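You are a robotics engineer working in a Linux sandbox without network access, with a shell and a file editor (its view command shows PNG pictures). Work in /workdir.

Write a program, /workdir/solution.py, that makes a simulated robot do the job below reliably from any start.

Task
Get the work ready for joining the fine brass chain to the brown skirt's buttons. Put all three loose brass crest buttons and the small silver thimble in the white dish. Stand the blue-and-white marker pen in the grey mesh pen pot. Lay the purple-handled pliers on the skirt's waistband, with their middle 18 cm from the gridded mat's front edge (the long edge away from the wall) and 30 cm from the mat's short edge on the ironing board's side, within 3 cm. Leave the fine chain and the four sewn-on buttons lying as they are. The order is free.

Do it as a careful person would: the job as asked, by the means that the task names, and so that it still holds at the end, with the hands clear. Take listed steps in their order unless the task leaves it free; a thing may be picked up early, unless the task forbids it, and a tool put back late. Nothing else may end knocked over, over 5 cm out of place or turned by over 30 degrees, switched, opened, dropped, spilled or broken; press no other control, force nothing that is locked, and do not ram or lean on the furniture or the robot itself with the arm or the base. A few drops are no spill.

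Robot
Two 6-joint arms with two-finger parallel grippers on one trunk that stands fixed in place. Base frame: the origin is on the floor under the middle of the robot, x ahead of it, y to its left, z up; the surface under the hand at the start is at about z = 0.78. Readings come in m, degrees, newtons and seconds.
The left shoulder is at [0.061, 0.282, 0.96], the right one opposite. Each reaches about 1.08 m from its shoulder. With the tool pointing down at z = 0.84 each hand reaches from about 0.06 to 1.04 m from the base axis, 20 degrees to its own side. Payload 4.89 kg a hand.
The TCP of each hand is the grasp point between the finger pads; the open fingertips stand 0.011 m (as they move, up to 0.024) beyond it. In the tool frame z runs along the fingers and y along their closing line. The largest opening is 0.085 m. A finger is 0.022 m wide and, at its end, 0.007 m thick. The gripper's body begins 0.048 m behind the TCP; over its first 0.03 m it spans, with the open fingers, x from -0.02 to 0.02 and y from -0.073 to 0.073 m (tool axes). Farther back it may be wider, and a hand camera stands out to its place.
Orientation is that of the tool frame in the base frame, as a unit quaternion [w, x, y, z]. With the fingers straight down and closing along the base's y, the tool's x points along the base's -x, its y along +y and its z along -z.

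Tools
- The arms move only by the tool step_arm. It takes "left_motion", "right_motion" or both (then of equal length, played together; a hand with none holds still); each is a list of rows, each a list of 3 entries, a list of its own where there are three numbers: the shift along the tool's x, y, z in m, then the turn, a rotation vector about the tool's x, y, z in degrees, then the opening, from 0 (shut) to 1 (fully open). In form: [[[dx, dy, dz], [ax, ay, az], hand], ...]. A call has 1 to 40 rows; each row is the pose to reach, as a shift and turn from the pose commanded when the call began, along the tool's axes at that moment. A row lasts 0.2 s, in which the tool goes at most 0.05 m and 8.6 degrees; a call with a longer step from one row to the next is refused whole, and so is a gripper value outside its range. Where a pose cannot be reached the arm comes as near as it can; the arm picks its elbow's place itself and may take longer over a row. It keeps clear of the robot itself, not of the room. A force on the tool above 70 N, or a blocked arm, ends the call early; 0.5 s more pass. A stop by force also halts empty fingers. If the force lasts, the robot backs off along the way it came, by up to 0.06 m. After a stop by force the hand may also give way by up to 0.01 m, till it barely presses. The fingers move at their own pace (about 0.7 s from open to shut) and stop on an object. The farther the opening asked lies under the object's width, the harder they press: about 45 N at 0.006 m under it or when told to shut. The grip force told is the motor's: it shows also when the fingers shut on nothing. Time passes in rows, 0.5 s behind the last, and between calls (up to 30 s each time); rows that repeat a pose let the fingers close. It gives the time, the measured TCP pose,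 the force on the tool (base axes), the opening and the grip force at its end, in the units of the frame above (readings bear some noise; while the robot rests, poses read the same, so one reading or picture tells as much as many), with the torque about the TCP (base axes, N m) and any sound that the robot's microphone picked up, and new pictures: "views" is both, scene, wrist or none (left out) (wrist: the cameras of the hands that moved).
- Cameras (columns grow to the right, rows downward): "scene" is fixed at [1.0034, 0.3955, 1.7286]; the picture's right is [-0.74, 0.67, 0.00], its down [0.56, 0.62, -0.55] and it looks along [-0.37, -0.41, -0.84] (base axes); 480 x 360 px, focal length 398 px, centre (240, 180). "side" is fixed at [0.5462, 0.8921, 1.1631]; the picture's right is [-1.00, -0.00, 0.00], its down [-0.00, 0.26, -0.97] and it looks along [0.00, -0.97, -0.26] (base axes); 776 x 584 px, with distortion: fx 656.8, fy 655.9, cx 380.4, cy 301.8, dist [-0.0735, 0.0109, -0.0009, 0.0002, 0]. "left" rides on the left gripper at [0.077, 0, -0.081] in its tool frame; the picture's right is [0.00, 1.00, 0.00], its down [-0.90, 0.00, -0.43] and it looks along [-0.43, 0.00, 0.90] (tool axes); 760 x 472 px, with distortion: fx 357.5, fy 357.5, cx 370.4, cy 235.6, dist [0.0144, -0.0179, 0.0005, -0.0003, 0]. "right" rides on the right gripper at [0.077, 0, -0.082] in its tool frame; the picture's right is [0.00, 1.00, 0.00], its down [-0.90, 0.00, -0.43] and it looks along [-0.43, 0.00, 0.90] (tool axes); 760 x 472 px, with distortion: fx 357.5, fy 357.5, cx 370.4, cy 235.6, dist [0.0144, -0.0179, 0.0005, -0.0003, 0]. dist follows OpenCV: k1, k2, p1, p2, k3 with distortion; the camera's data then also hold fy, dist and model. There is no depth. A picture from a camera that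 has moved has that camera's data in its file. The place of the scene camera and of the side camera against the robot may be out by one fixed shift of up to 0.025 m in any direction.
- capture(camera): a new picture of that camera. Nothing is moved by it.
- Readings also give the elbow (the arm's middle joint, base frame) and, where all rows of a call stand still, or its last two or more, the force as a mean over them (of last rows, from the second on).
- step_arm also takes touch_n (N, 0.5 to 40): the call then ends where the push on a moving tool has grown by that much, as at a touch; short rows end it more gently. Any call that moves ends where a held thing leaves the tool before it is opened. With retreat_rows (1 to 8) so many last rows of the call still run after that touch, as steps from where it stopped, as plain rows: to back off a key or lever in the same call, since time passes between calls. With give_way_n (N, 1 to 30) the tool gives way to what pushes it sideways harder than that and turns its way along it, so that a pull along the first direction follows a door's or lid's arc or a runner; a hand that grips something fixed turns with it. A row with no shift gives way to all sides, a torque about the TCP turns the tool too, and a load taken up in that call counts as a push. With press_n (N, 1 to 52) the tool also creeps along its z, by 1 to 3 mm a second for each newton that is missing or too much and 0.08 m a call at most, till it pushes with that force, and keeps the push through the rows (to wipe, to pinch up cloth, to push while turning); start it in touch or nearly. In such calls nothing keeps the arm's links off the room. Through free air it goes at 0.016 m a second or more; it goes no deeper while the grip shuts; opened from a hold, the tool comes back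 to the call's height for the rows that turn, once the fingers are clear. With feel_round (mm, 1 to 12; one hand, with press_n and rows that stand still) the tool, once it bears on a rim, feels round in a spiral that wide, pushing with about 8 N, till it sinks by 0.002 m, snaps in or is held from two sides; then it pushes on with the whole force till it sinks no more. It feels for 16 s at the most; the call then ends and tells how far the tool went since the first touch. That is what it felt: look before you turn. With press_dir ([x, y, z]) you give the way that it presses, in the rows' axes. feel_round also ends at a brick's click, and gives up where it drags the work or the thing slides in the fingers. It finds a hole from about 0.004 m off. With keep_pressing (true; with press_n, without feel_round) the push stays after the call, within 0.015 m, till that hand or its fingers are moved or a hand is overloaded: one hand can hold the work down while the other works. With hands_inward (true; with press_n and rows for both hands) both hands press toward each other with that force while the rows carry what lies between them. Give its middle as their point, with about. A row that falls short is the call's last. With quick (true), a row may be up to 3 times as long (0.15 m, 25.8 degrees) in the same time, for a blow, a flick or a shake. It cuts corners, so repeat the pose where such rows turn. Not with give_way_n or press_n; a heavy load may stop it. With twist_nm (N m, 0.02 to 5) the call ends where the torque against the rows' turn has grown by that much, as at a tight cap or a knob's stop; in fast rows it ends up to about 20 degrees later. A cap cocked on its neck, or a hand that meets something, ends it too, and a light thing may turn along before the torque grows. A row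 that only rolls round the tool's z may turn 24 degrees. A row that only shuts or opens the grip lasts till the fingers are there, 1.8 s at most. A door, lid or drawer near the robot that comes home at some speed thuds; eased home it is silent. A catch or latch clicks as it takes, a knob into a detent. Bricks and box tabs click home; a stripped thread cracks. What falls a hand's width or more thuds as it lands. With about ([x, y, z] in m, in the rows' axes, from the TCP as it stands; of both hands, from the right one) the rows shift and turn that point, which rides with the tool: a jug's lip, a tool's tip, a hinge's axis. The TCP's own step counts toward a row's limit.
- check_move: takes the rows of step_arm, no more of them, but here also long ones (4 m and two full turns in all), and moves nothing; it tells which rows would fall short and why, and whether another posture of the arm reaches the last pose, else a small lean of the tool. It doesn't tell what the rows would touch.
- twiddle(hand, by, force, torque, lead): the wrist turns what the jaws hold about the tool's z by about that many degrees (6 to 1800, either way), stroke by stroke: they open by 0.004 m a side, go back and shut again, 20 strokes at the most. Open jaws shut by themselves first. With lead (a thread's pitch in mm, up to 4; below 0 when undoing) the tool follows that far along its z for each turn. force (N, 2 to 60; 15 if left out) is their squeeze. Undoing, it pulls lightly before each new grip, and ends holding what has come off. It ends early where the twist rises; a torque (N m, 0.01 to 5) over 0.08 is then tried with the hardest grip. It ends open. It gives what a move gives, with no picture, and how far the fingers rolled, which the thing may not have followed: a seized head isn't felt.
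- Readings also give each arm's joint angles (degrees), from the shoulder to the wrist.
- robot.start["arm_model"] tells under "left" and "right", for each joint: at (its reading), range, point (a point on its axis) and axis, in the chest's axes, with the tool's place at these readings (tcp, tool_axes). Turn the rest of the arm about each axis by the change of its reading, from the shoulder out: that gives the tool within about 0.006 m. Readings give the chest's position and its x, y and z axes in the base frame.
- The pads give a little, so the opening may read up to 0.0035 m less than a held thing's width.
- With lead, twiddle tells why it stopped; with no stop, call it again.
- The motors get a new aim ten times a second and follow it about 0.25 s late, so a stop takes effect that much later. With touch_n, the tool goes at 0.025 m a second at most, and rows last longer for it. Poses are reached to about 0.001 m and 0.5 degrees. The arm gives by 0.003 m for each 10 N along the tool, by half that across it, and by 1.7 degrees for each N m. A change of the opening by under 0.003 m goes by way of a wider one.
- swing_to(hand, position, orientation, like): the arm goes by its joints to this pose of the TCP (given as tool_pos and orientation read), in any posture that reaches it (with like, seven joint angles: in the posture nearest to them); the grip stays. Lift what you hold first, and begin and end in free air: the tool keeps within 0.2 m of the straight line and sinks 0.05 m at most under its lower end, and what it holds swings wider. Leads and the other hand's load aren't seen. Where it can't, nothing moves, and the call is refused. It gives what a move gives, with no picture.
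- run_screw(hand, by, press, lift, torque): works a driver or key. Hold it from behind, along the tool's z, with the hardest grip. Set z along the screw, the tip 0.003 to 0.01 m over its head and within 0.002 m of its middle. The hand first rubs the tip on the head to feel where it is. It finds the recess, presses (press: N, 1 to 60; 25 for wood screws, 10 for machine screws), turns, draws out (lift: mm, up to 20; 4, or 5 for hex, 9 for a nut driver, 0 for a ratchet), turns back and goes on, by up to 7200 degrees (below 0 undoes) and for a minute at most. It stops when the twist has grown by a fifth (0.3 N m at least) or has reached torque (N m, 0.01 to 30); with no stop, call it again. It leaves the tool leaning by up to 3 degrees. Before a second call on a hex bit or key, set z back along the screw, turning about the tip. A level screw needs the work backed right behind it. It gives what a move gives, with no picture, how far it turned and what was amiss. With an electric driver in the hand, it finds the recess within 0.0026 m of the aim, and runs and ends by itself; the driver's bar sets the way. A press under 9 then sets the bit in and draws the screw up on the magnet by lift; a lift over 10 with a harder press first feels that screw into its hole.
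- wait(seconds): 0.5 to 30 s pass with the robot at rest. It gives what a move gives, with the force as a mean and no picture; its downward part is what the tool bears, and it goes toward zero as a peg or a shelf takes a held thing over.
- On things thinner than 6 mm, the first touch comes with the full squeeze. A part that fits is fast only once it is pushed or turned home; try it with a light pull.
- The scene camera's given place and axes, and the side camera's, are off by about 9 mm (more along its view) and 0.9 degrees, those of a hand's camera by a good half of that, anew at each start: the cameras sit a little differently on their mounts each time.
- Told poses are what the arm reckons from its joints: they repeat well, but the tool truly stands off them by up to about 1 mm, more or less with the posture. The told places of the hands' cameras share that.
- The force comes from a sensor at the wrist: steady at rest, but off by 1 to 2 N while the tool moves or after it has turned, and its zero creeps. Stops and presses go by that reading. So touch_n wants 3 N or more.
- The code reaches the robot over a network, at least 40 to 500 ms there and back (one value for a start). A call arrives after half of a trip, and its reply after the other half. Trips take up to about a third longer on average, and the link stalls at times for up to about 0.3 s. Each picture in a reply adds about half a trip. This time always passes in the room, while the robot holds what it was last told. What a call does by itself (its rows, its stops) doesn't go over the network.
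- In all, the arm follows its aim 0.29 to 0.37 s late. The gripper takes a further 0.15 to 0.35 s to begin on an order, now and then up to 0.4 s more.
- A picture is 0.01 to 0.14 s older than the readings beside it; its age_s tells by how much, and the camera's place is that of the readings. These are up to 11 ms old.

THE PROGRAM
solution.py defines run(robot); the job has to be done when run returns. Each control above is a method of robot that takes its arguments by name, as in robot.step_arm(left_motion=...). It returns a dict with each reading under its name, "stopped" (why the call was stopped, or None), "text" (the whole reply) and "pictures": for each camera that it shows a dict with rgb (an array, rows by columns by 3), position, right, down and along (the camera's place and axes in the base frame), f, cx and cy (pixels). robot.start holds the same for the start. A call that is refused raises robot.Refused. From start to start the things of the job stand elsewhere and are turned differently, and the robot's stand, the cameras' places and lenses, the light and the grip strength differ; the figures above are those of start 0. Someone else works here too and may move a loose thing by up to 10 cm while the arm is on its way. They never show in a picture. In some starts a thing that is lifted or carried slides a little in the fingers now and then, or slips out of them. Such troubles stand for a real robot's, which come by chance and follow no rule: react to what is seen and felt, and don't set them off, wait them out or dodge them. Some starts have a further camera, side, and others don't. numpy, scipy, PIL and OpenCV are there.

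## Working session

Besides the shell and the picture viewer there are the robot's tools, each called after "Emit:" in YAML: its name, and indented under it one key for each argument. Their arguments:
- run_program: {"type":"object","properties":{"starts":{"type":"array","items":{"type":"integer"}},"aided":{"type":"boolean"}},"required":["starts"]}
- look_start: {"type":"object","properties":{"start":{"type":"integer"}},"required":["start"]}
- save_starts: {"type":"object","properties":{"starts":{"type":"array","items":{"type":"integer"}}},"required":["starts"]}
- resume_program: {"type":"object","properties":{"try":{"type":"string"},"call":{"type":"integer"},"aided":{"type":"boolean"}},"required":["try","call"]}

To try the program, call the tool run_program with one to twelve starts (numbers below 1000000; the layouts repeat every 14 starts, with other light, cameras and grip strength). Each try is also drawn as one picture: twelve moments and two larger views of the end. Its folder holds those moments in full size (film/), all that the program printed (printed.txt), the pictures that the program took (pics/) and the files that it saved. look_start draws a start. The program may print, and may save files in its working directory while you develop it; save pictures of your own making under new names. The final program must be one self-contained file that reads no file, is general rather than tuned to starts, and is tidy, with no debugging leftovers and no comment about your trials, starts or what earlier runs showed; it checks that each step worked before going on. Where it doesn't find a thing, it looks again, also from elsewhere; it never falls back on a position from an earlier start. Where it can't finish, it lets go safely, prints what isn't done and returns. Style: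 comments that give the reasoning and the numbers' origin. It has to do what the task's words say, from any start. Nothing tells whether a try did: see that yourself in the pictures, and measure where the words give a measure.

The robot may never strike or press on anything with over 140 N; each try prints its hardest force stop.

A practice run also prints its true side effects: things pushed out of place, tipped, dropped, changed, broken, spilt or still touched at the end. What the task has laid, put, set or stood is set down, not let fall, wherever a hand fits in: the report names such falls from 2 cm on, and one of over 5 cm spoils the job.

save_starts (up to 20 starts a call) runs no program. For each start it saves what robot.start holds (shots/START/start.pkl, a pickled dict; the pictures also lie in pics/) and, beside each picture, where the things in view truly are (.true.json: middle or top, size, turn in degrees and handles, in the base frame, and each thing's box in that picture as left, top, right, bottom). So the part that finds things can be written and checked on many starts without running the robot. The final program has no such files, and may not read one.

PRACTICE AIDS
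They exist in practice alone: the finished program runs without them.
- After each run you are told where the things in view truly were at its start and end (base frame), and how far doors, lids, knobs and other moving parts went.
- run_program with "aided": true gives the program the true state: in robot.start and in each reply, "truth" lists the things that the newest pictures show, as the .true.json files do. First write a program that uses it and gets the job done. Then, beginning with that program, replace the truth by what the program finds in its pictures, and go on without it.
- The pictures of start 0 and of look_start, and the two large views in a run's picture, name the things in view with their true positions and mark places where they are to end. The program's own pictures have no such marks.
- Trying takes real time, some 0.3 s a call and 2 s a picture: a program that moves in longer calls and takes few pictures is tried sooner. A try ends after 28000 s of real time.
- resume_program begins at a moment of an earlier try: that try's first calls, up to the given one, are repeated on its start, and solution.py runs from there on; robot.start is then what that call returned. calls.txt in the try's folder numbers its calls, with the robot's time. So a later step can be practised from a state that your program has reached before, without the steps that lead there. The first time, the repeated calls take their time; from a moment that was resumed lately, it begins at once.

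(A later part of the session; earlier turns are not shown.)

```bash
cd /workdir; mkdir -p v; cat > mont.py <<'E'
import sys,cv2,numpy as np
def mont(ims,cols,w=None):
    if w: ims=[cv2.resize(i,(w,int(i.shape[0]*w/i.shape[1])),interpolation=cv2.INTER_AREA) for i in ims]
    H=max(i.shape[0] for i in ims);W=max(i.shape[1] for i in ims)
    rows=(len(ims)+cols-1)//cols
    o=np.zeros((rows*H,cols*W,3),np.uint8)
    for k,i in enumerate(ims):
        r,c=divmod(k,cols); o[r*H:r*H+i.shape[0],c*W:c*W+i.shape[1]]=i
    return o
if __name__=='__main__':
    out,cols,w=sys.argv[1],int(sys.argv[2]),int(sys.argv[3])
    ims=[]
    for f in sys.argv[4:]:
        i=cv2.imread(f); cv2.putText(i,f[-32:],(5,18),0,.55,(0,255,255),1); ims.append(i)
    cv2.imwrite(out,mont(ims,cols,w or None))
E
python3 mont.py v/a.png 4 480 $(for s in 0 1 2 3 4 5 6 7 8 9 10 11 12 13 14 15; do echo shots/$s/pics/000_scene.png; done)
python3 mont.py v/b.png 3 660 $(for s in 0 1 2 3 4 5 6 7 8 9 10 11; do echo shots/$s/pics/000_right.png; done)
```

```text
(no output)
```

View /workdir/v/a.png

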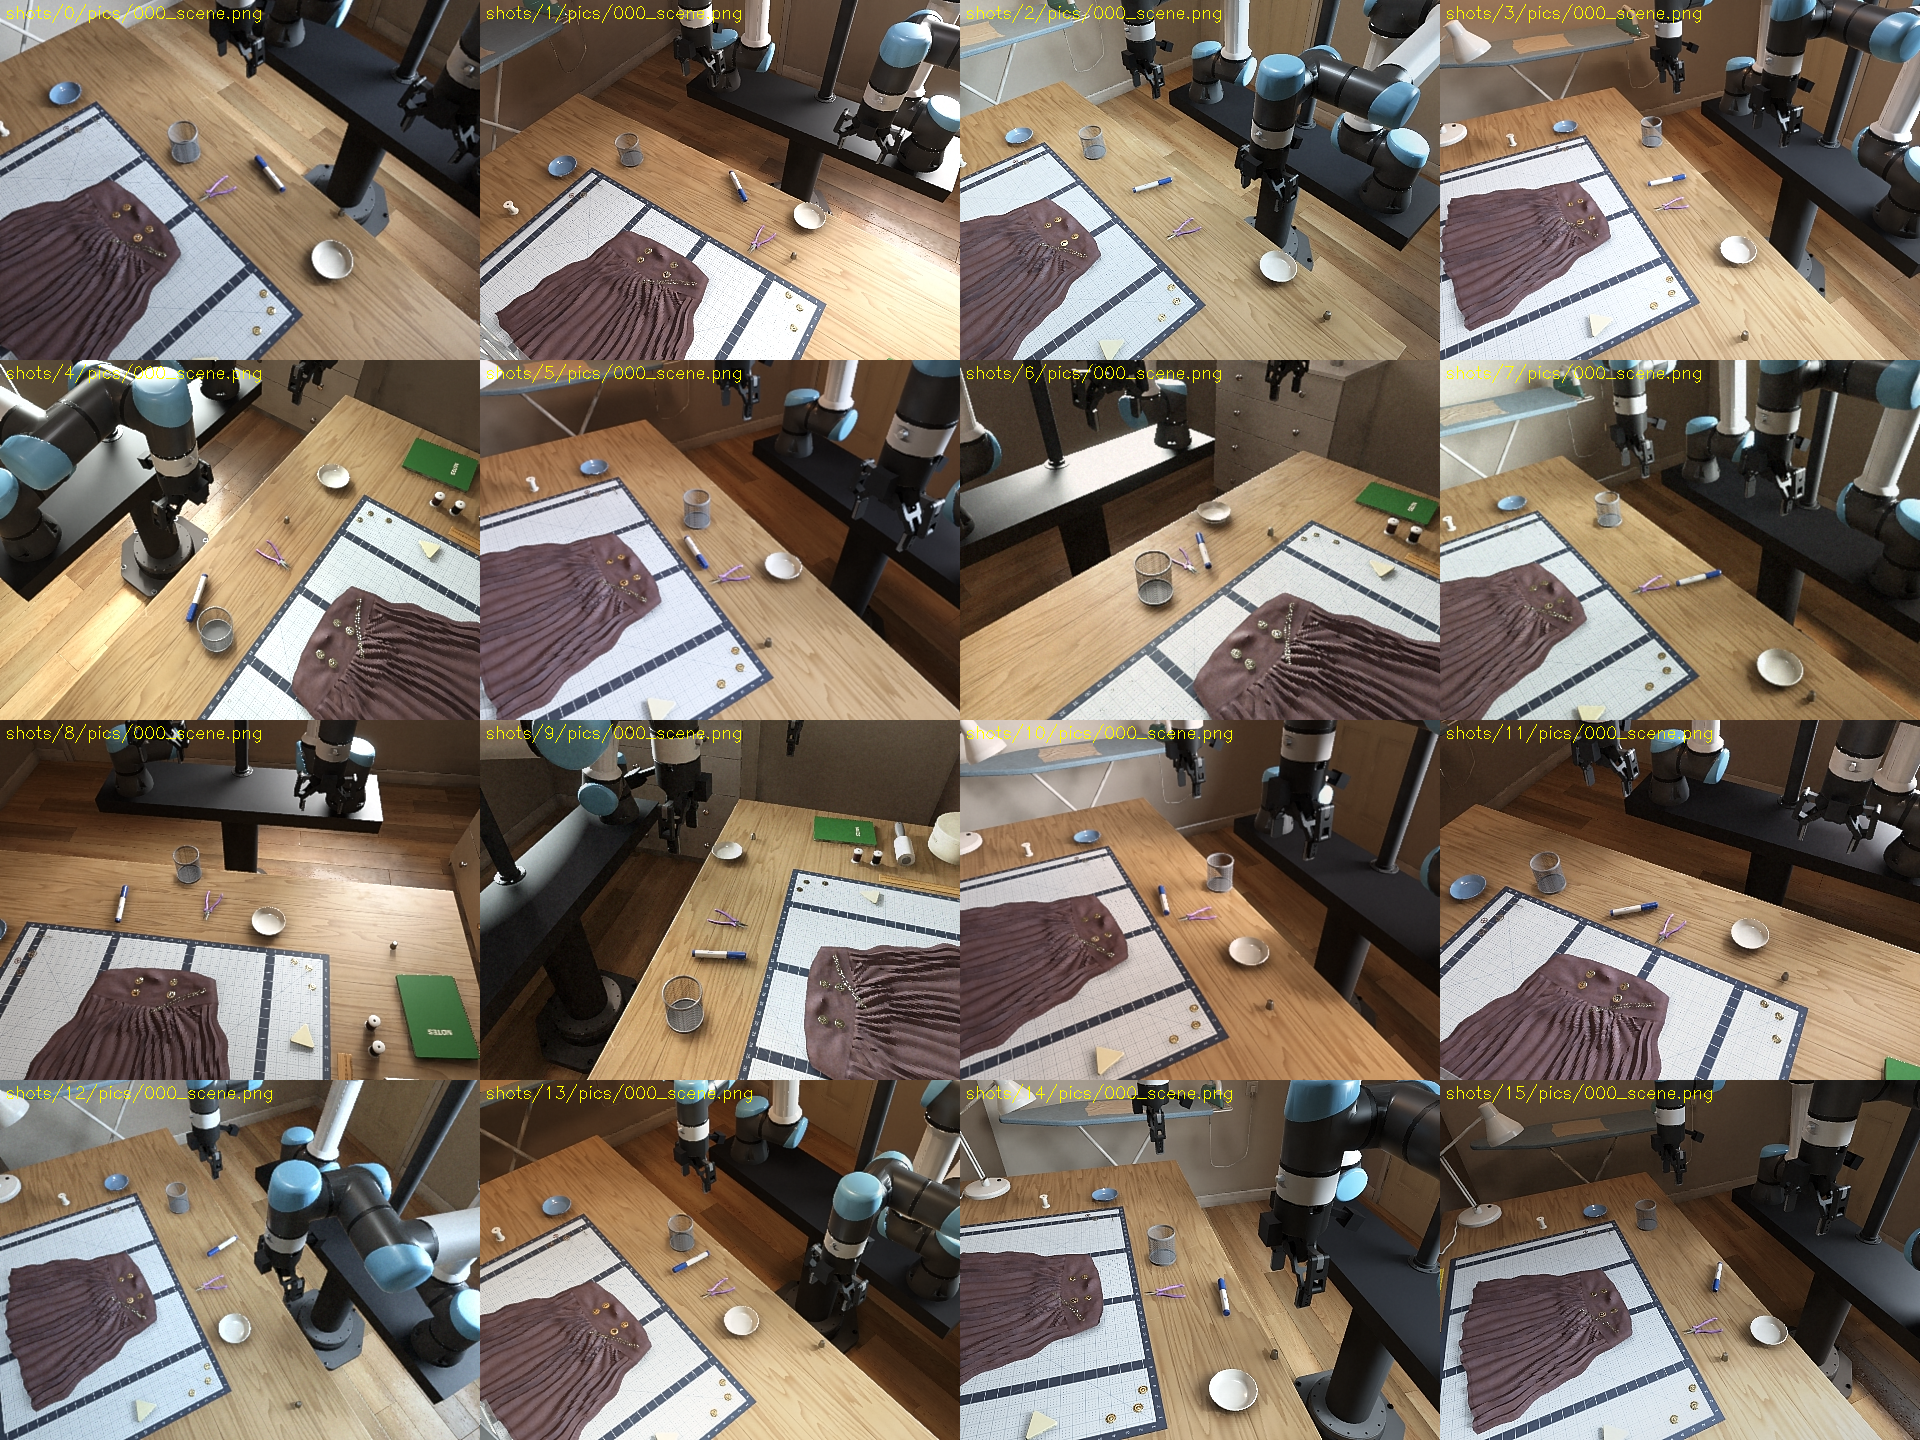

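View /workdir/v/b.png

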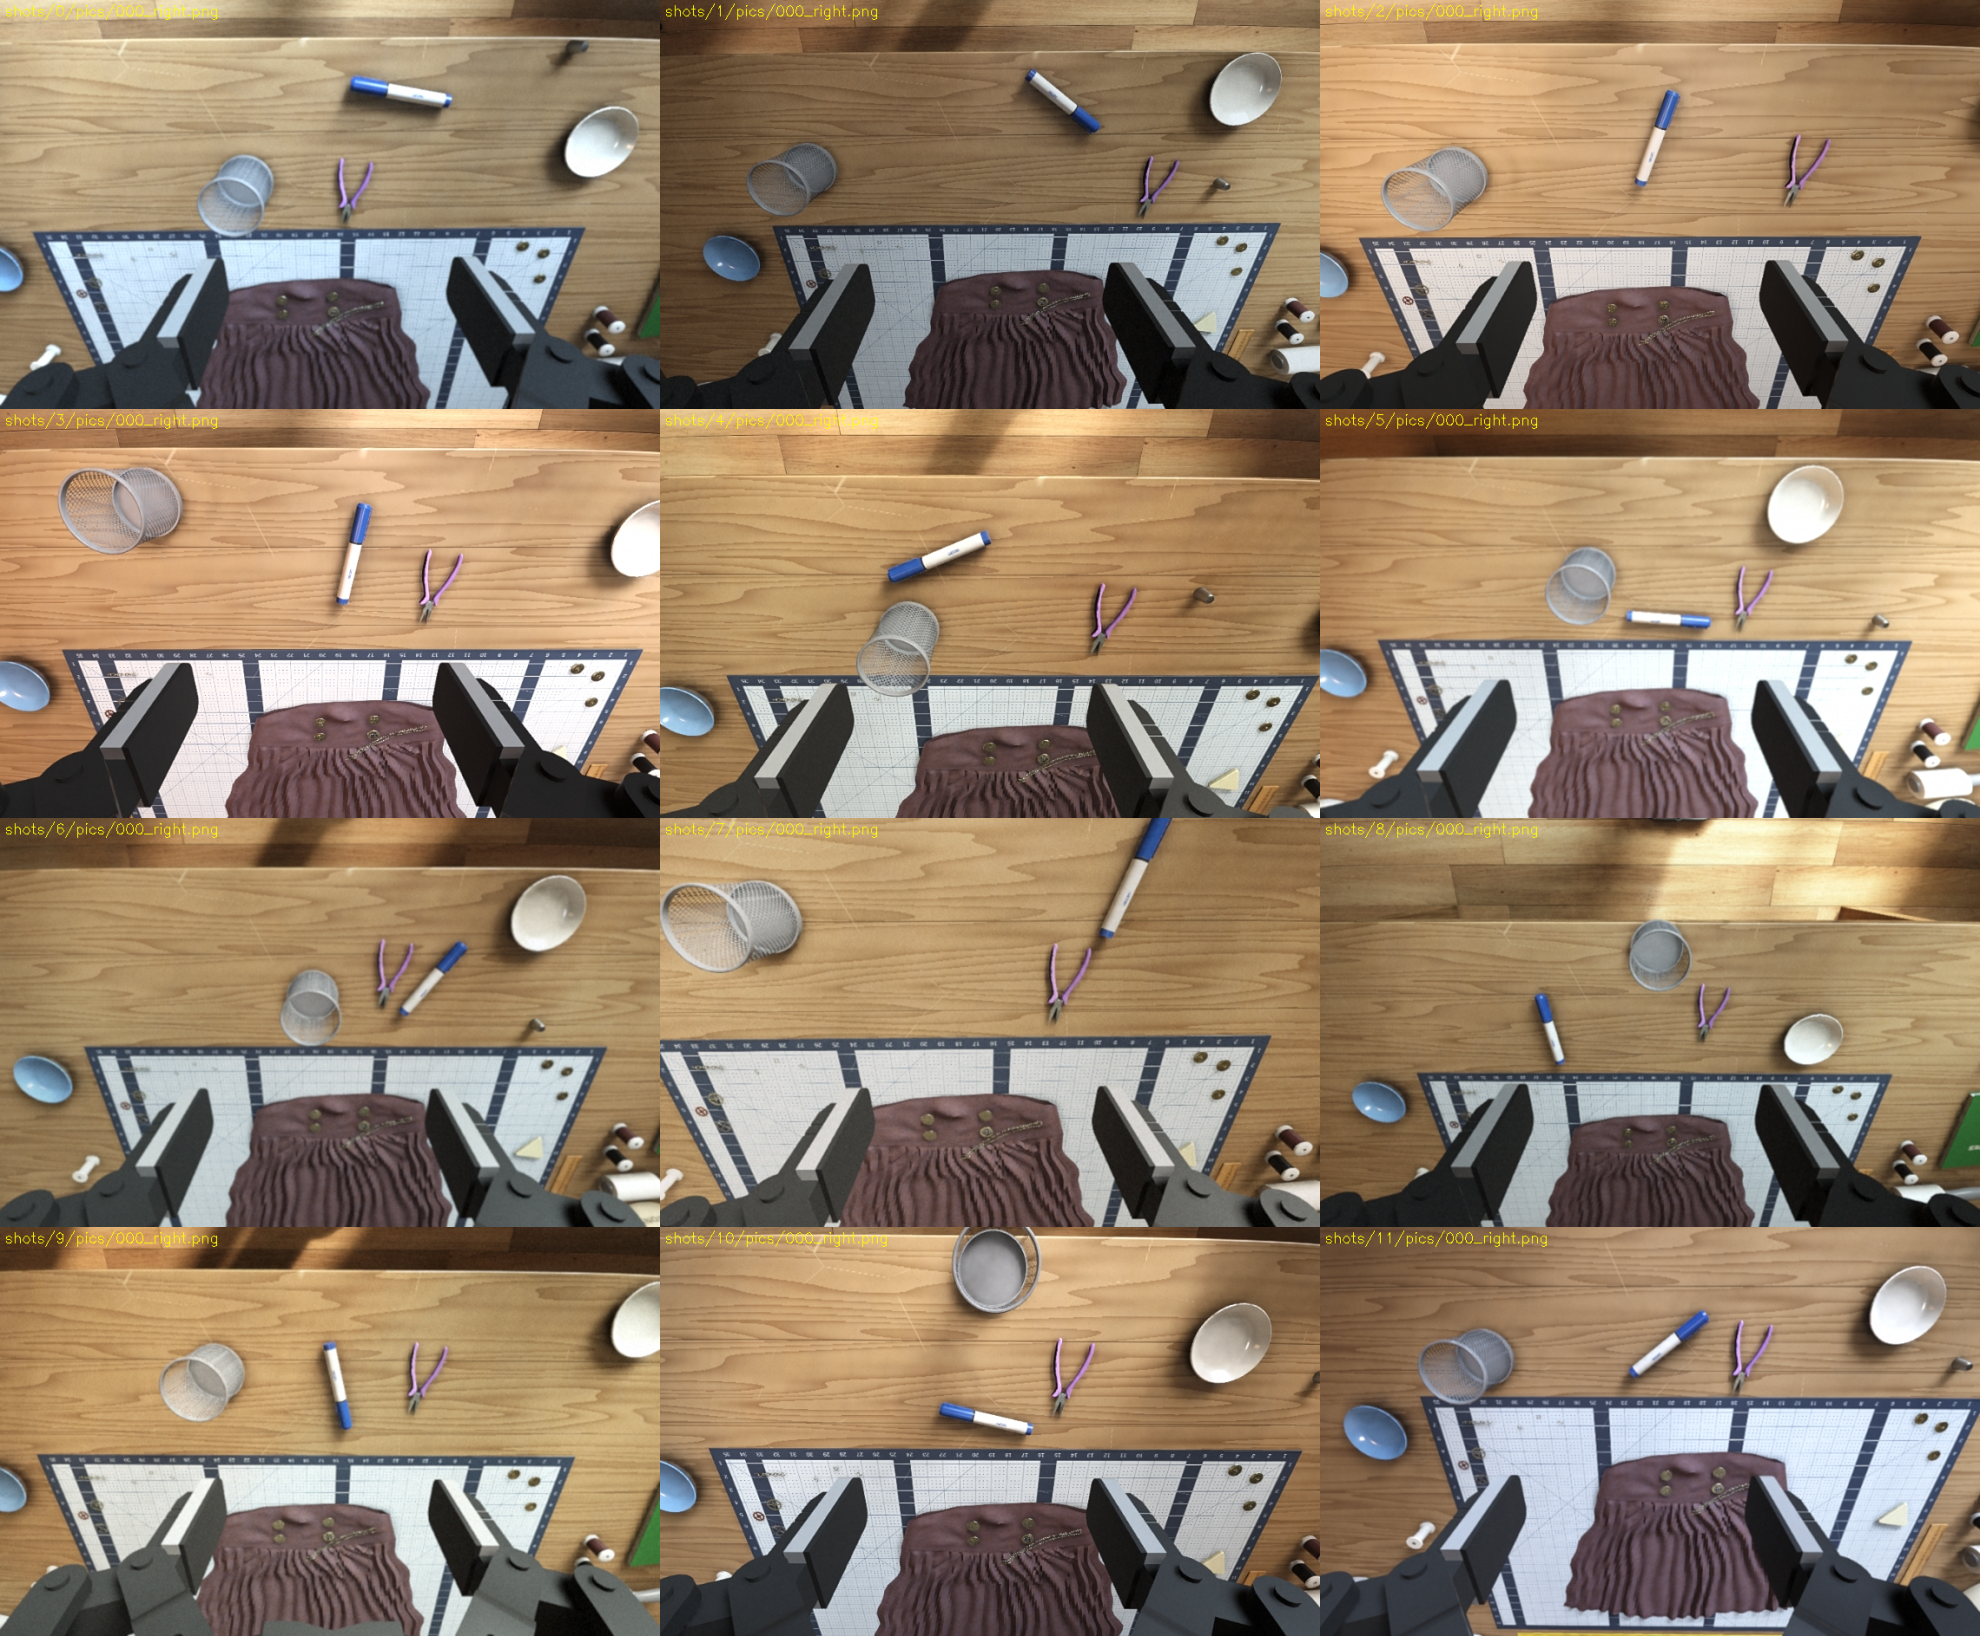

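```bash
cd /workdir; mkdir -p dev; cat > dev/base0.py <<'E'
import numpy as np, cv2, pickle
from scipy.spatial.transform import Rotation as Rot
def down(yaw=0., lean=0.):
    return Rot.from_euler('z',yaw,degrees=True).as_matrix()@np.diag([-1.,1,-1])@Rot.from_euler('y',lean,degrees=True).as_matrix()
class Arm:
    def __init__(s,robot,side):
        s.robot=robot;s.side=side;s.r=robot.start;s.grip=1.
    @property
    def p(s): return np.array(s.r[s.side+'_tool_pos'])
    @property
    def R(s):
        w,x,y,z=s.r[s.side+'_orientation'];return Rot.from_quat([x,y,z,w]).as_matrix()
    @property
    def w(s): return s.r[s.side+'_grip_width']
    def move(s,p=None,R=None,grip=None,step=.04,**kw):
        p0,R0=s.p,s.R
        d=R0.T@((np.array(p) if p is not None else p0)-p0)
        a=Rot.from_matrix(R0.T@(R if R is not None else R0)).as_rotvec(degrees=True)
        n=int(max(1,np.ceil(np.linalg.norm(d)/step),np.ceil(np.linalg.norm(a)/8)))
        if grip is not None: s.grip=grip
        rows=[[(d*k/n).tolist(),(a*k/n).tolist(),s.grip] for k in range(1,n+1)]
        s.r=s.robot.step_arm(**{s.side+'_motion':rows},**kw)
        return s.r
    def setgrip(s,g):
        s.grip=g
        s.r=s.robot.step_arm(**{s.side+'_motion':[[[0,0,0],[0,0,0],g]]})
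        return s.r
    def pic(s):
        s.r=s.robot.capture(camera=s.side); return s.r['pictures'][s.side]
def truth(r,name): return [t for t in (r['truth']['things'] if isinstance(r['truth'],dict) else r['truth']) if t['name']==name]
E
cat dev/base0.py > solution.py; cat >> solution.py <<'E'
def run(robot):
    print(type(robot.start['truth']), [m for m in dir(robot) if not m.startswith('_')])
    L,Rr=Arm(robot,'left'),Arm(robot,'right')
    L.move([.55,.45,.9],down())
    print(L.r['text']); print(L.r.keys())
    for g in (1,.8,.6,.45,.3,.15,0):
        L.setgrip(g); L.move([.55,.45,.812])
        r=L.move([.55,.45,.785],step=.002,touch_n=4)
        print(g,L.w,L.p,r['left_contact_force'],r['stopped'],r['time'])
        if g==1: print(r['text'])
        L.move([.55,.45,.83])
    L.setgrip(1)
    b=np.array(truth(robot.start,'spare crest button')[0]['centre'])
    for h in (.2,.1,.05):
        L.move(b+[0,0,h],down()); L.pic()
    print(L.r.keys(), L.r['text'])
    L.setgrip(.4); L.pic(); L.setgrip(0); L.pic(); L.setgrip(1)
    L.move(b+[0,0,.15])
    for n in ('thimble','white dish'):
        b=np.array(truth(robot.start,n)[0]['centre'])
        for h in (.15,.07):
            L.move(b+[0,0,h],down()); L.pic()
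        L.move(b+[0,0,.15])
    L.move([.45,.45,1.1])
    for n in ('chain-nose pliers','fabric marker','pen pot'):
        b=np.array(truth(robot.start,n)[0]['centre'])
        Rr.move(b+[0,0,.16],down()); Rr.pic()
    Rr.move([.88,-.28,.97],down()); Rr.pic()
    Rr.move([.80,-.55,.97],down()); Rr.pic()
    r=robot.check_move(right_motion=[[[-.5,0,0],[0,0,0],1]]); print(r)
    r=robot.check_move(right_motion=[[[0.1,0,0],[0,0,170],1],[[0.1,0,0],[0,0,200],1]]); print(r)
E
```

```text
(no output)
```

Emit:
run_program:
  starts: [0]
  aided: true

```text
start 0: the program crashed; ended at 48 s after 32 calls; force stops 0; side effects: none; picture: runs/002_start0/film.png
truly, at the start (base frame, m): spare crest button middle [0.78, 0.25, 0.785], turned -70.0 degrees; white dish middle [0.584, 0.264, 0.79], turned -29.0 degrees; spare crest button middle [0.765, 0.21, 0.785], turned 40.0 degrees; spare crest button middle [0.835, 0.26, 0.785], turned -150.0 degrees; thimble middle [0.462, 0.194, 0.791], turned 130.0 degrees; fabric marker middle [0.515, -0.025, 0.789], turned -100.0 degrees; pen pot middle [0.643, -0.245, 0.829], turned -22.0 degrees; chain-nose pliers middle [0.665, -0.095, 0.784], turned 0.0 degrees; gathered skirt middle [0.992, -0.155, 0.786], its own corners [[0.848, -0.002, 0.789], [0.864, -0.311, 0.788], [1.247, -0.427, 0.783], [1.24, 0.106, 0.783]], 100% lying open; fine brass chain middle [0.918, -0.088, 0.788]; chain-nose pliers grip middle [0.663, -0.074, 0.783], turned to 17.0 degrees (shut 17.0, open 0.0)
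truly, at the end (base frame, m): spare crest button middle [0.78, 0.25, 0.785], turned -70.0 degrees; white dish middle [0.584, 0.264, 0.79], turned -29.0 degrees; spare crest button middle [0.765, 0.21, 0.785], turned 40.0 degrees; spare crest button middle [0.835, 0.26, 0.785], turned -150.0 degrees; thimble middle [0.462, 0.194, 0.791], turned 130.0 degrees; fabric marker middle [0.515, -0.025, 0.789], turned -100.0 degrees; pen pot middle [0.643, -0.245, 0.829], turned -22.0 degrees; chain-nose pliers middle [0.665, -0.095, 0.784], turned 0.0 degrees; gathered skirt middle [0.992, -0.155, 0.786], its own corners [[0.848, -0.002, 0.789], [0.864, -0.311, 0.788], [1.247, -0.427, 0.783], [1.24, 0.106, 0.783]], 100% lying open; fine brass chain middle [0.918, -0.088, 0.788]; marking chalk middle [0.973, 0.233, 0.786], turned -70.0 degrees; thread spool middle [0.92, 0.405, 0.801], turned -90.0 degrees; thread spool middle [0.98, 0.41, 0.801], turned -90.0 degrees; chain-nose pliers grip middle [0.663, -0.074, 0.783], turned to 17.0 degrees (shut 17.0, open 0.0); notebook middle [0.87, 0.57, 0.786], turned -84.0 degrees; lint roller middle [1.06, 0.53, 0.806], turned -86.0 degrees
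truly, parts that move: chain-nose pliers grip turns from 17 (shut) to 0 (open) degrees: 17 at the start, 17 to 17 on the way, 17 at the end
 -0.1259, 1.1411]
right_orientation: [0.0, 0.0, 1.0, 0.0]
right_contact_force: [-0.6, 0.2, 0.1]
right_torque: [-0.03, -0.09, 0.0]
right_grip_width: 0.0853
right_finger_force: 0.1
right_joint angles: [17.5, 8.1, 0.0, 81.5, 89.7, 90.0, 17.5]
right_elbow: [0.115, -0.3951, 1.3809]
left joints allow a turn about the tool's z of: [150.0, -190.0]
chest position: [-0.0, -0.0, 0.96]
chest axes: [[1.0, 0.0, 0.0], [0.0, 1.0, 0.0], [0.0, 0.0, 1.0]]
stopped in row 14 (left hand): the force on the tool changed by as much as was asked; the commanded pose now lies on the row's line, as far along as the tool got
0.8 0.0683 [0.55   0.4502 0.7966] [-0.3, -0.3, 0.7] stopped in row 10 (left hand): the force on the tool changed by as much as was asked; the commanded pose now lies on the row's line, as far along as the tool got 14.5
0.6 0.0513 [0.5502 0.45   0.8005] [0.4, -0.2, 0.3] stopped in row 8 (left hand): the force on the tool changed by as much as was asked; the commanded pose now lies on the row's line, as far along as the tool got 20.3
0.45 0.0384 [0.5504 0.4499 0.8026] [0.1, -0.1, 0.3] stopped in row 8 (left hand): the force on the tool changed by as much as was asked; the commanded pose now lies on the row's line, as far along as the tool got 25.9
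0.3 0.0252 [0.5504 0.45   0.8038] [0.0, 0.1, 0.3] stopped in row 7 (left hand): the force on the tool changed by as much as was asked; the commanded pose now lies on the row's line, as far along as the tool got 31.6
0.15 0.0122 [0.5508 0.4498 0.8043] [0.0, 0.3, 0.9] stopped in row 6 (left hand): the force on the tool changed by as much as was asked; the commanded pose now lies on the row's line, as far along as the tool got 37.0
0 0.0 [0.55   0.4499 0.8037] [-0.3, 0.3, 0.5] stopped in row 7 (left hand): the force on the tool changed by as much as was asked; the commanded pose now lies on the row's line, as far along as the tool got 42.4
Traceback (most recent call last):
  File "solution.py", line 45, in run
    L.move(b+[0,0,h],down()); L.pic()
    ~~~~~~^^^^^^^^^^^^^^^^^^
  File "solution.py", line 16, in move
    p0,R0=s.p,s.R
          ^^^
  File "solution.py", line 9, in p
    def p(s): return np.array(s.r[s.side+'_tool_pos'])
                              ~~~^^^^^^^^^^^^^^^^^^^^
KeyError: 'left_tool_pos'
```

```bash
cd /workdir; ls runs/002_start0 runs/002_start0/pics; head -12 runs/002_start0/printed.txt | cut -c1-400; grep -n "^1 0" runs/002_start0/printed.txt | cut -c1-100; head -5 runs/002_start0/calls.txt | cut -c1-300
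sed -i "s/s.r=s.robot.capture(camera=s.side); return s.r\['pictures'\]\[s.side\]/s.c=s.robot.capture(camera=s.side); return s.c['pictures'][s.side]/" dev/base0.py
cat dev/base0.py > solution.py; cat >> solution.py <<'E'
def run(robot):
    L,Rr=Arm(robot,'left'),Arm(robot,'right')
    b=np.array(truth(robot.start,'spare crest button')[0]['centre'])
    for h in (.2,.1,.05):
        L.move(b+[0,0,h],down()); L.pic()
    print(L.c.keys(), L.c['text'])
    L.setgrip(.4); L.pic(); L.setgrip(0); L.pic(); L.setgrip(1)
    L.move(b+[0,0,.15])
    for n in ('thimble','white dish'):
        b=np.array(truth(robot.start,n)[0]['centre'])
        for h in (.15,.07):
            L.move(b+[0,0,h],down()); L.pic()
        L.move(b+[0,0,.15])
    L.move([.45,.45,1.1])
    for n in ('chain-nose pliers','fabric marker','pen pot'):
        b=np.array(truth(robot.start,n)[0]['centre'])
        Rr.move(b+[0,0,.16],down()); Rr.pic()
    Rr.move([.88,-.28,.97],down()); Rr.pic()
    Rr.move([.80,-.55,.97],down()); Rr.pic()
    r=robot.check_move(right_motion=[[[-.5,0,0],[0,0,0],1]]); print(r)
    r=robot.check_move(right_motion=[[[0.1,0,0],[0,0,170],1],[[0.1,0,0],[0,0,200],1]]); print(r)
    r=robot.check_move(right_motion=[[[0.1,0,0],[0,0,10],1]]); print(r)
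E
```

```text
runs/002_start0:
calls.txt
film
film.png
pics
printed.txt
solution.py

runs/002_start0/pics:
000_left.json
000_left.png
000_right.json
000_right.png
000_scene.json
000_scene.png
000_side.json
000_side.png
040_left.json
040_left.png
<class 'list'> ['Refused', 'start']
time: 2.6
left_tool_pos: [0.5509, 0.45, 0.9]
left_orientation: [-0.001, 0.001, 1.0, -0.001]
left_contact_force: [-0.1, -0.2, 0.2]
left_torque: [0.01, -0.04, 0.0]
left_grip_width: 0.0853
left_finger_force: 0.1
left_joint angles: [-19.3, 8.4, 0.0, 119.0, 127.4, 89.9, -19.4]
left_elbow: [0.121, 0.434, 1.3801]
right_tool_pos: [0.546, -0.126, 1.1413]
right_orientation: [0.0, 0.0, 1.0, 0.0]
23:1 0.0853 [0.5502 0.4502 0.7908] [0.2, 0.3, 1.0] stopped in row 14 (left hand): the force on the t
1 2.6 s step_arm
2 3.5 s step_arm
3 5.0 s step_arm
4 8.4 s step_arm
5 9.4 s step_arm
```

Emit:
run_program:
  starts: [0]
  aided: true

```text
start 0: the program ran to its end; ended at 38 s after 36 calls; force stops 0; side effects: none; picture: runs/003_start0/film.png
truly, at the start (base frame, m): spare crest button middle [0.78, 0.25, 0.785], turned -70.0 degrees; white dish middle [0.584, 0.264, 0.79], turned -29.0 degrees; spare crest button middle [0.765, 0.21, 0.785], turned 40.0 degrees; spare crest button middle [0.835, 0.26, 0.785], turned -150.0 degrees; thimble middle [0.462, 0.194, 0.791], turned 130.0 degrees; fabric marker middle [0.515, -0.025, 0.789], turned -100.0 degrees; pen pot middle [0.643, -0.245, 0.829], turned -22.0 degrees; chain-nose pliers middle [0.665, -0.095, 0.784], turned 0.0 degrees; gathered skirt middle [0.992, -0.155, 0.786], its own corners [[0.848, -0.002, 0.789], [0.864, -0.311, 0.788], [1.247, -0.427, 0.783], [1.24, 0.106, 0.783]], 100% lying open; fine brass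 chain middle [0.918, -0.088, 0.788]; chain-nose pliers grip middle [0.663, -0.074, 0.783], turned to 17.0 degrees (shut 17.0, open 0.0)
truly, at the end (base frame, m): spare crest button middle [0.78, 0.25, 0.785], turned -70.0 degrees; white dish middle [0.584, 0.264, 0.79], turned -29.0 degrees; spare crest button middle [0.765, 0.21, 0.785], turned 40.0 degrees; spare crest button middle [0.835, 0.26, 0.785], turned -150.0 degrees; thimble middle [0.462, 0.194, 0.791], turned 130.0 degrees; fabric marker middle [0.515, -0.025, 0.789], turned -100.0 degrees; pen pot middle [0.643, -0.245, 0.829], turned -22.0 degrees; chain-nose pliers middle [0.665, -0.095, 0.784], turned 0.0 degrees; gathered skirt middle [0.992, -0.155, 0.786], its own corners [[0.848, -0.002, 0.789], [0.864, -0.311, 0.788], [1.247, -0.427, 0.783], [1.24, 0.106, 0.783]], 100% lying open; fine brass chain middle [0.918, -0.088, 0.788]; large cog charm middle [0.835, -0.535, 0.783], turned -90.0 degrees; small cog charm middle [0.86, -0.568, 0.783], turned -65.0 degrees; large cog charm middle [0.89, -0.542, 0.783], turned -40.0 degrees; blue dish middle [0.79, -0.69, 0.79], turned -90.0 degrees; empty spool middle [1.01, -0.68, 0.802], turned -90.0 degrees; sewn crest button middle [0.877, -0.205, 0.787], turned -93.0 degrees
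truly, parts that move: chain-nose pliers grip turns from 17 (shut) to 0 (open) degrees: 17 at the start, 17 to 17 on the way, 17 at the end; ring side turns from 0 (shut) to -30 (open) degrees: -0 at the start, -0 to -0 on the way, 0 at the end; ring side turns from 0 (shut) to -30 (open) degrees: 0 at the start, 0 to 0 on the way, 0 at the end; ring side turns from 0 (shut) to -30 (open) degrees: 0 at the start, 0 to 0 on the way, 0 at the end
021, 0.021, 0.006], 'yaw': -70.0, 'tilt': 180, 'foot_top_z': [0.782, 0.788]}, {'name': 'white dish', 'centre': [0.584, 0.264, 0.79], 'size': [0.1, 0.098, 0.02], 'yaw': -29.0, 'tilt': 0, 'foot_top_z': [0.78, 0.8]}, {'name': 'spare crest button', 'centre': [0.765, 0.21, 0.785], 'size': [0.021, 0.021, 0.006], 'yaw': 40.0, 'tilt': 180, 'foot_top_z': [0.782, 0.788]}, {'name': 'spare crest button', 'centre': [0.835, 0.26, 0.785], 'size': [0.021, 0.021, 0.006], 'yaw': -150.0, 'tilt': 180, 'foot_top_z': [0.782, 0.788]}, {'name': 'thimble', 'centre': [0.462, 0.194, 0.791], 'size': [0.018, 0.018, 0.022], 'yaw': 130.0, 'tilt': 0, 'foot_top_z': [0.78, 0.802]}, {'name': 'fabric marker', 'centre': [0.515, -0.025, 0.789], 'size': [0.135, 0.02, 0.018], 'yaw': -100.0, 'tilt': 0, 'foot_top_z': [0.78, 0.798]}, {'name': 'pen pot', 'centre': [0.643, -0.245, 0.829], 'size': [0.08, 0.08, 0.098], 'yaw': -22.0, 'tilt': 0, 'foot_top_z': [0.78, 0.878]}, {'name': 'chain-nose pliers', 'centre': [0.665, -0.095, 0.784], 'size': [0.114, 0.022, 0.007], 'yaw': 0.0, 'tilt': 0, 'foot_top_z': [0.78, 0.787]}, {'name': 'gathered skirt', 'centre': [0.992, -0.155, 0.786], 'corners': [[1.247, -0.427, 0.783], [1.24, 0.106, 0.783], [0.848, -0.002, 0.789], [0.864, -0.311, 0.788]], 'top_z': 0.795, 'own_corners': [[0.848, -0.002, 0.789], [0.864, -0.311, 0.788], [1.247, -0.427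, 0.783], [1.24, 0.106, 0.783]], 'lies_open': 1.0}, {'name': 'fine brass chain', 'centre': [0.918, -0.088, 0.788], 'corners': [[0.964, -0.152, 0.79], [0.883, -0.02, 0.794], [0.88, -0.022, 0.793], [0.964, -0.152, 0.79]], 'top_z': 0.794}, {'name': 'large cog charm', 'centre': [0.835, -0.535, 0.783], 'size': [0.024, 0.024, 0.002], 'yaw': -90.0, 'tilt': 0, 'foot_top_z': [0.782, 0.784]}, {'name': 'small cog charm', 'centre': [0.86, -0.568, 0.783], 'size': [0.02, 0.02, 0.002], 'yaw': -65.0, 'tilt': 0, 'foot_top_z': [0.782, 0.784]}, {'name': 'large cog charm', 'centre': [0.89, -0.542, 0.783], 'size': [0.024, 0.024, 0.002], 'yaw': -40.0, 'tilt': 0, 'foot_top_z': [0.782, 0.784]}, {'name': 'ring side', 'centre': [0.764, -0.421, 0.783], 'moves': 'turns', 'axis': [0.77, 0.64, 0.0], 'pivot': [0.763, -0.417, 0.783], 'now': 0.0, 'shut_open': [0.0, -30.0]}, {'name': 'blue dish', 'centre': [0.79, -0.69, 0.79], 'size': [0.1, 0.098, 0.02], 'yaw': -90.0, 'tilt': 0, 'foot_top_z': [0.78, 0.8]}, {'name': 'spare link', 'centre': [0.766, -0.419, 0.783], 'size': [0.009, 0.004, 0.001], 'yaw': -50.0, 'tilt': 0, 'foot_top_z': [0.782, 0.784]}], 'pictures': {}}
```

```bash
cd /workdir; ls runs/003_start0/pics | tr '\n' ' '; cut -c1-700 runs/003_start0/printed.txt; python3 mont.py v/a.png 3 660 $(ls runs/003_start0/pics/*.png | grep -v 000_)
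```

```text
000_left.json 000_left.png 000_right.json 000_right.png 000_scene.json 000_scene.png 000_side.json 000_side.png 002_left.json 002_left.png 004_left.json 004_left.png 007_left.json 007_left.png 009_left.json 009_left.png 011_left.json 011_left.png 016_left.json 016_left.png 019_left.json 019_left.png 022_left.json 022_left.png 024_left.json 024_left.png 029_right.json 029_right.png 032_right.json 032_right.png 034_right.json 034_right.png 036_right.json 036_right.png 039_right.json 039_right.png dict_keys(['stopped', 'text', 'taken', 'truth', 'pictures']) taken
{'stopped': None, 'text': 'right hand would fall short: row 1 (row 1: joint 3 at its end (1 is at the shoulder); short by 0.361 m and 0.0 degrees; no clear posture reaches the last pose from here)', 'right hand would fall short': 'row 1 (row 1: joint 3 at its end (1 is at the shoulder); short by 0.361 m and 0.0 degrees; no clear posture reaches the last pose from here)', 'truth': [{'name': 'spare crest button', 'centre': [0.78, 0.25, 0.785], 'size': [0.021, 0.021, 0.006], 'yaw': -70.0, 'tilt': 180, 'foot_top_z': [0.782, 0.788]}, {'name': 'white dish', 'centre': [0.584, 0.264, 0.79], 'size': [0.1, 0.098, 0.02], 'yaw': -29.0, 'tilt': 0, 'foot_top_z': [0.78, 0.8]}, {'name': 'spare crest button'
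{'stopped': None, 'text': 'every row is in reach', 'every row is in reach': '', 'truth': [{'name': 'spare crest button', 'centre': [0.78, 0.25, 0.785], 'size': [0.021, 0.021, 0.006], 'yaw': -70.0, 'tilt': 180, 'foot_top_z': [0.782, 0.788]}, {'name': 'white dish', 'centre': [0.584, 0.264, 0.79], 'size': [0.1, 0.098, 0.02], 'yaw': -29.0, 'tilt': 0, 'foot_top_z': [0.78, 0.8]}, {'name': 'spare crest button', 'centre': [0.765, 0.21, 0.785], 'size': [0.021, 0.021, 0.006], 'yaw': 40.0, 'tilt': 180, 'foot_top_z': [0.782, 0.788]}, {'name': 'spare crest button', 'centre': [0.835, 0.26, 0.785], 'size': [0.021, 0.021, 0.006], 'yaw': -150.0, 'tilt': 180, 'foot_top_z': [0.782, 0.788]}, {'name': 'thimble',
{'stopped': None, 'text': 'every row is in reach', 'every row is in reach': '', 'truth': [{'name': 'spare crest button', 'centre': [0.78, 0.25, 0.785], 'size': [0.021, 0.021, 0.006], 'yaw': -70.0, 'tilt': 180, 'foot_top_z': [0.782, 0.788]}, {'name': 'white dish', 'centre': [0.584, 0.264, 0.79], 'size': [0.1, 0.098, 0.02], 'yaw': -29.0, 'tilt': 0, 'foot_top_z': [0.78, 0.8]}, {'name': 'spare crest button', 'centre': [0.765, 0.21, 0.785], 'size': [0.021, 0.021, 0.006], 'yaw': 40.0, 'tilt': 180, 'foot_top_z': [0.782, 0.788]}, {'name': 'spare crest button', 'centre': [0.835, 0.26, 0.785], 'size': [0.021, 0.021, 0.006], 'yaw': -150.0, 'tilt': 180, 'foot_top_z': [0.782, 0.788]}, {'name': 'thimble',
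```

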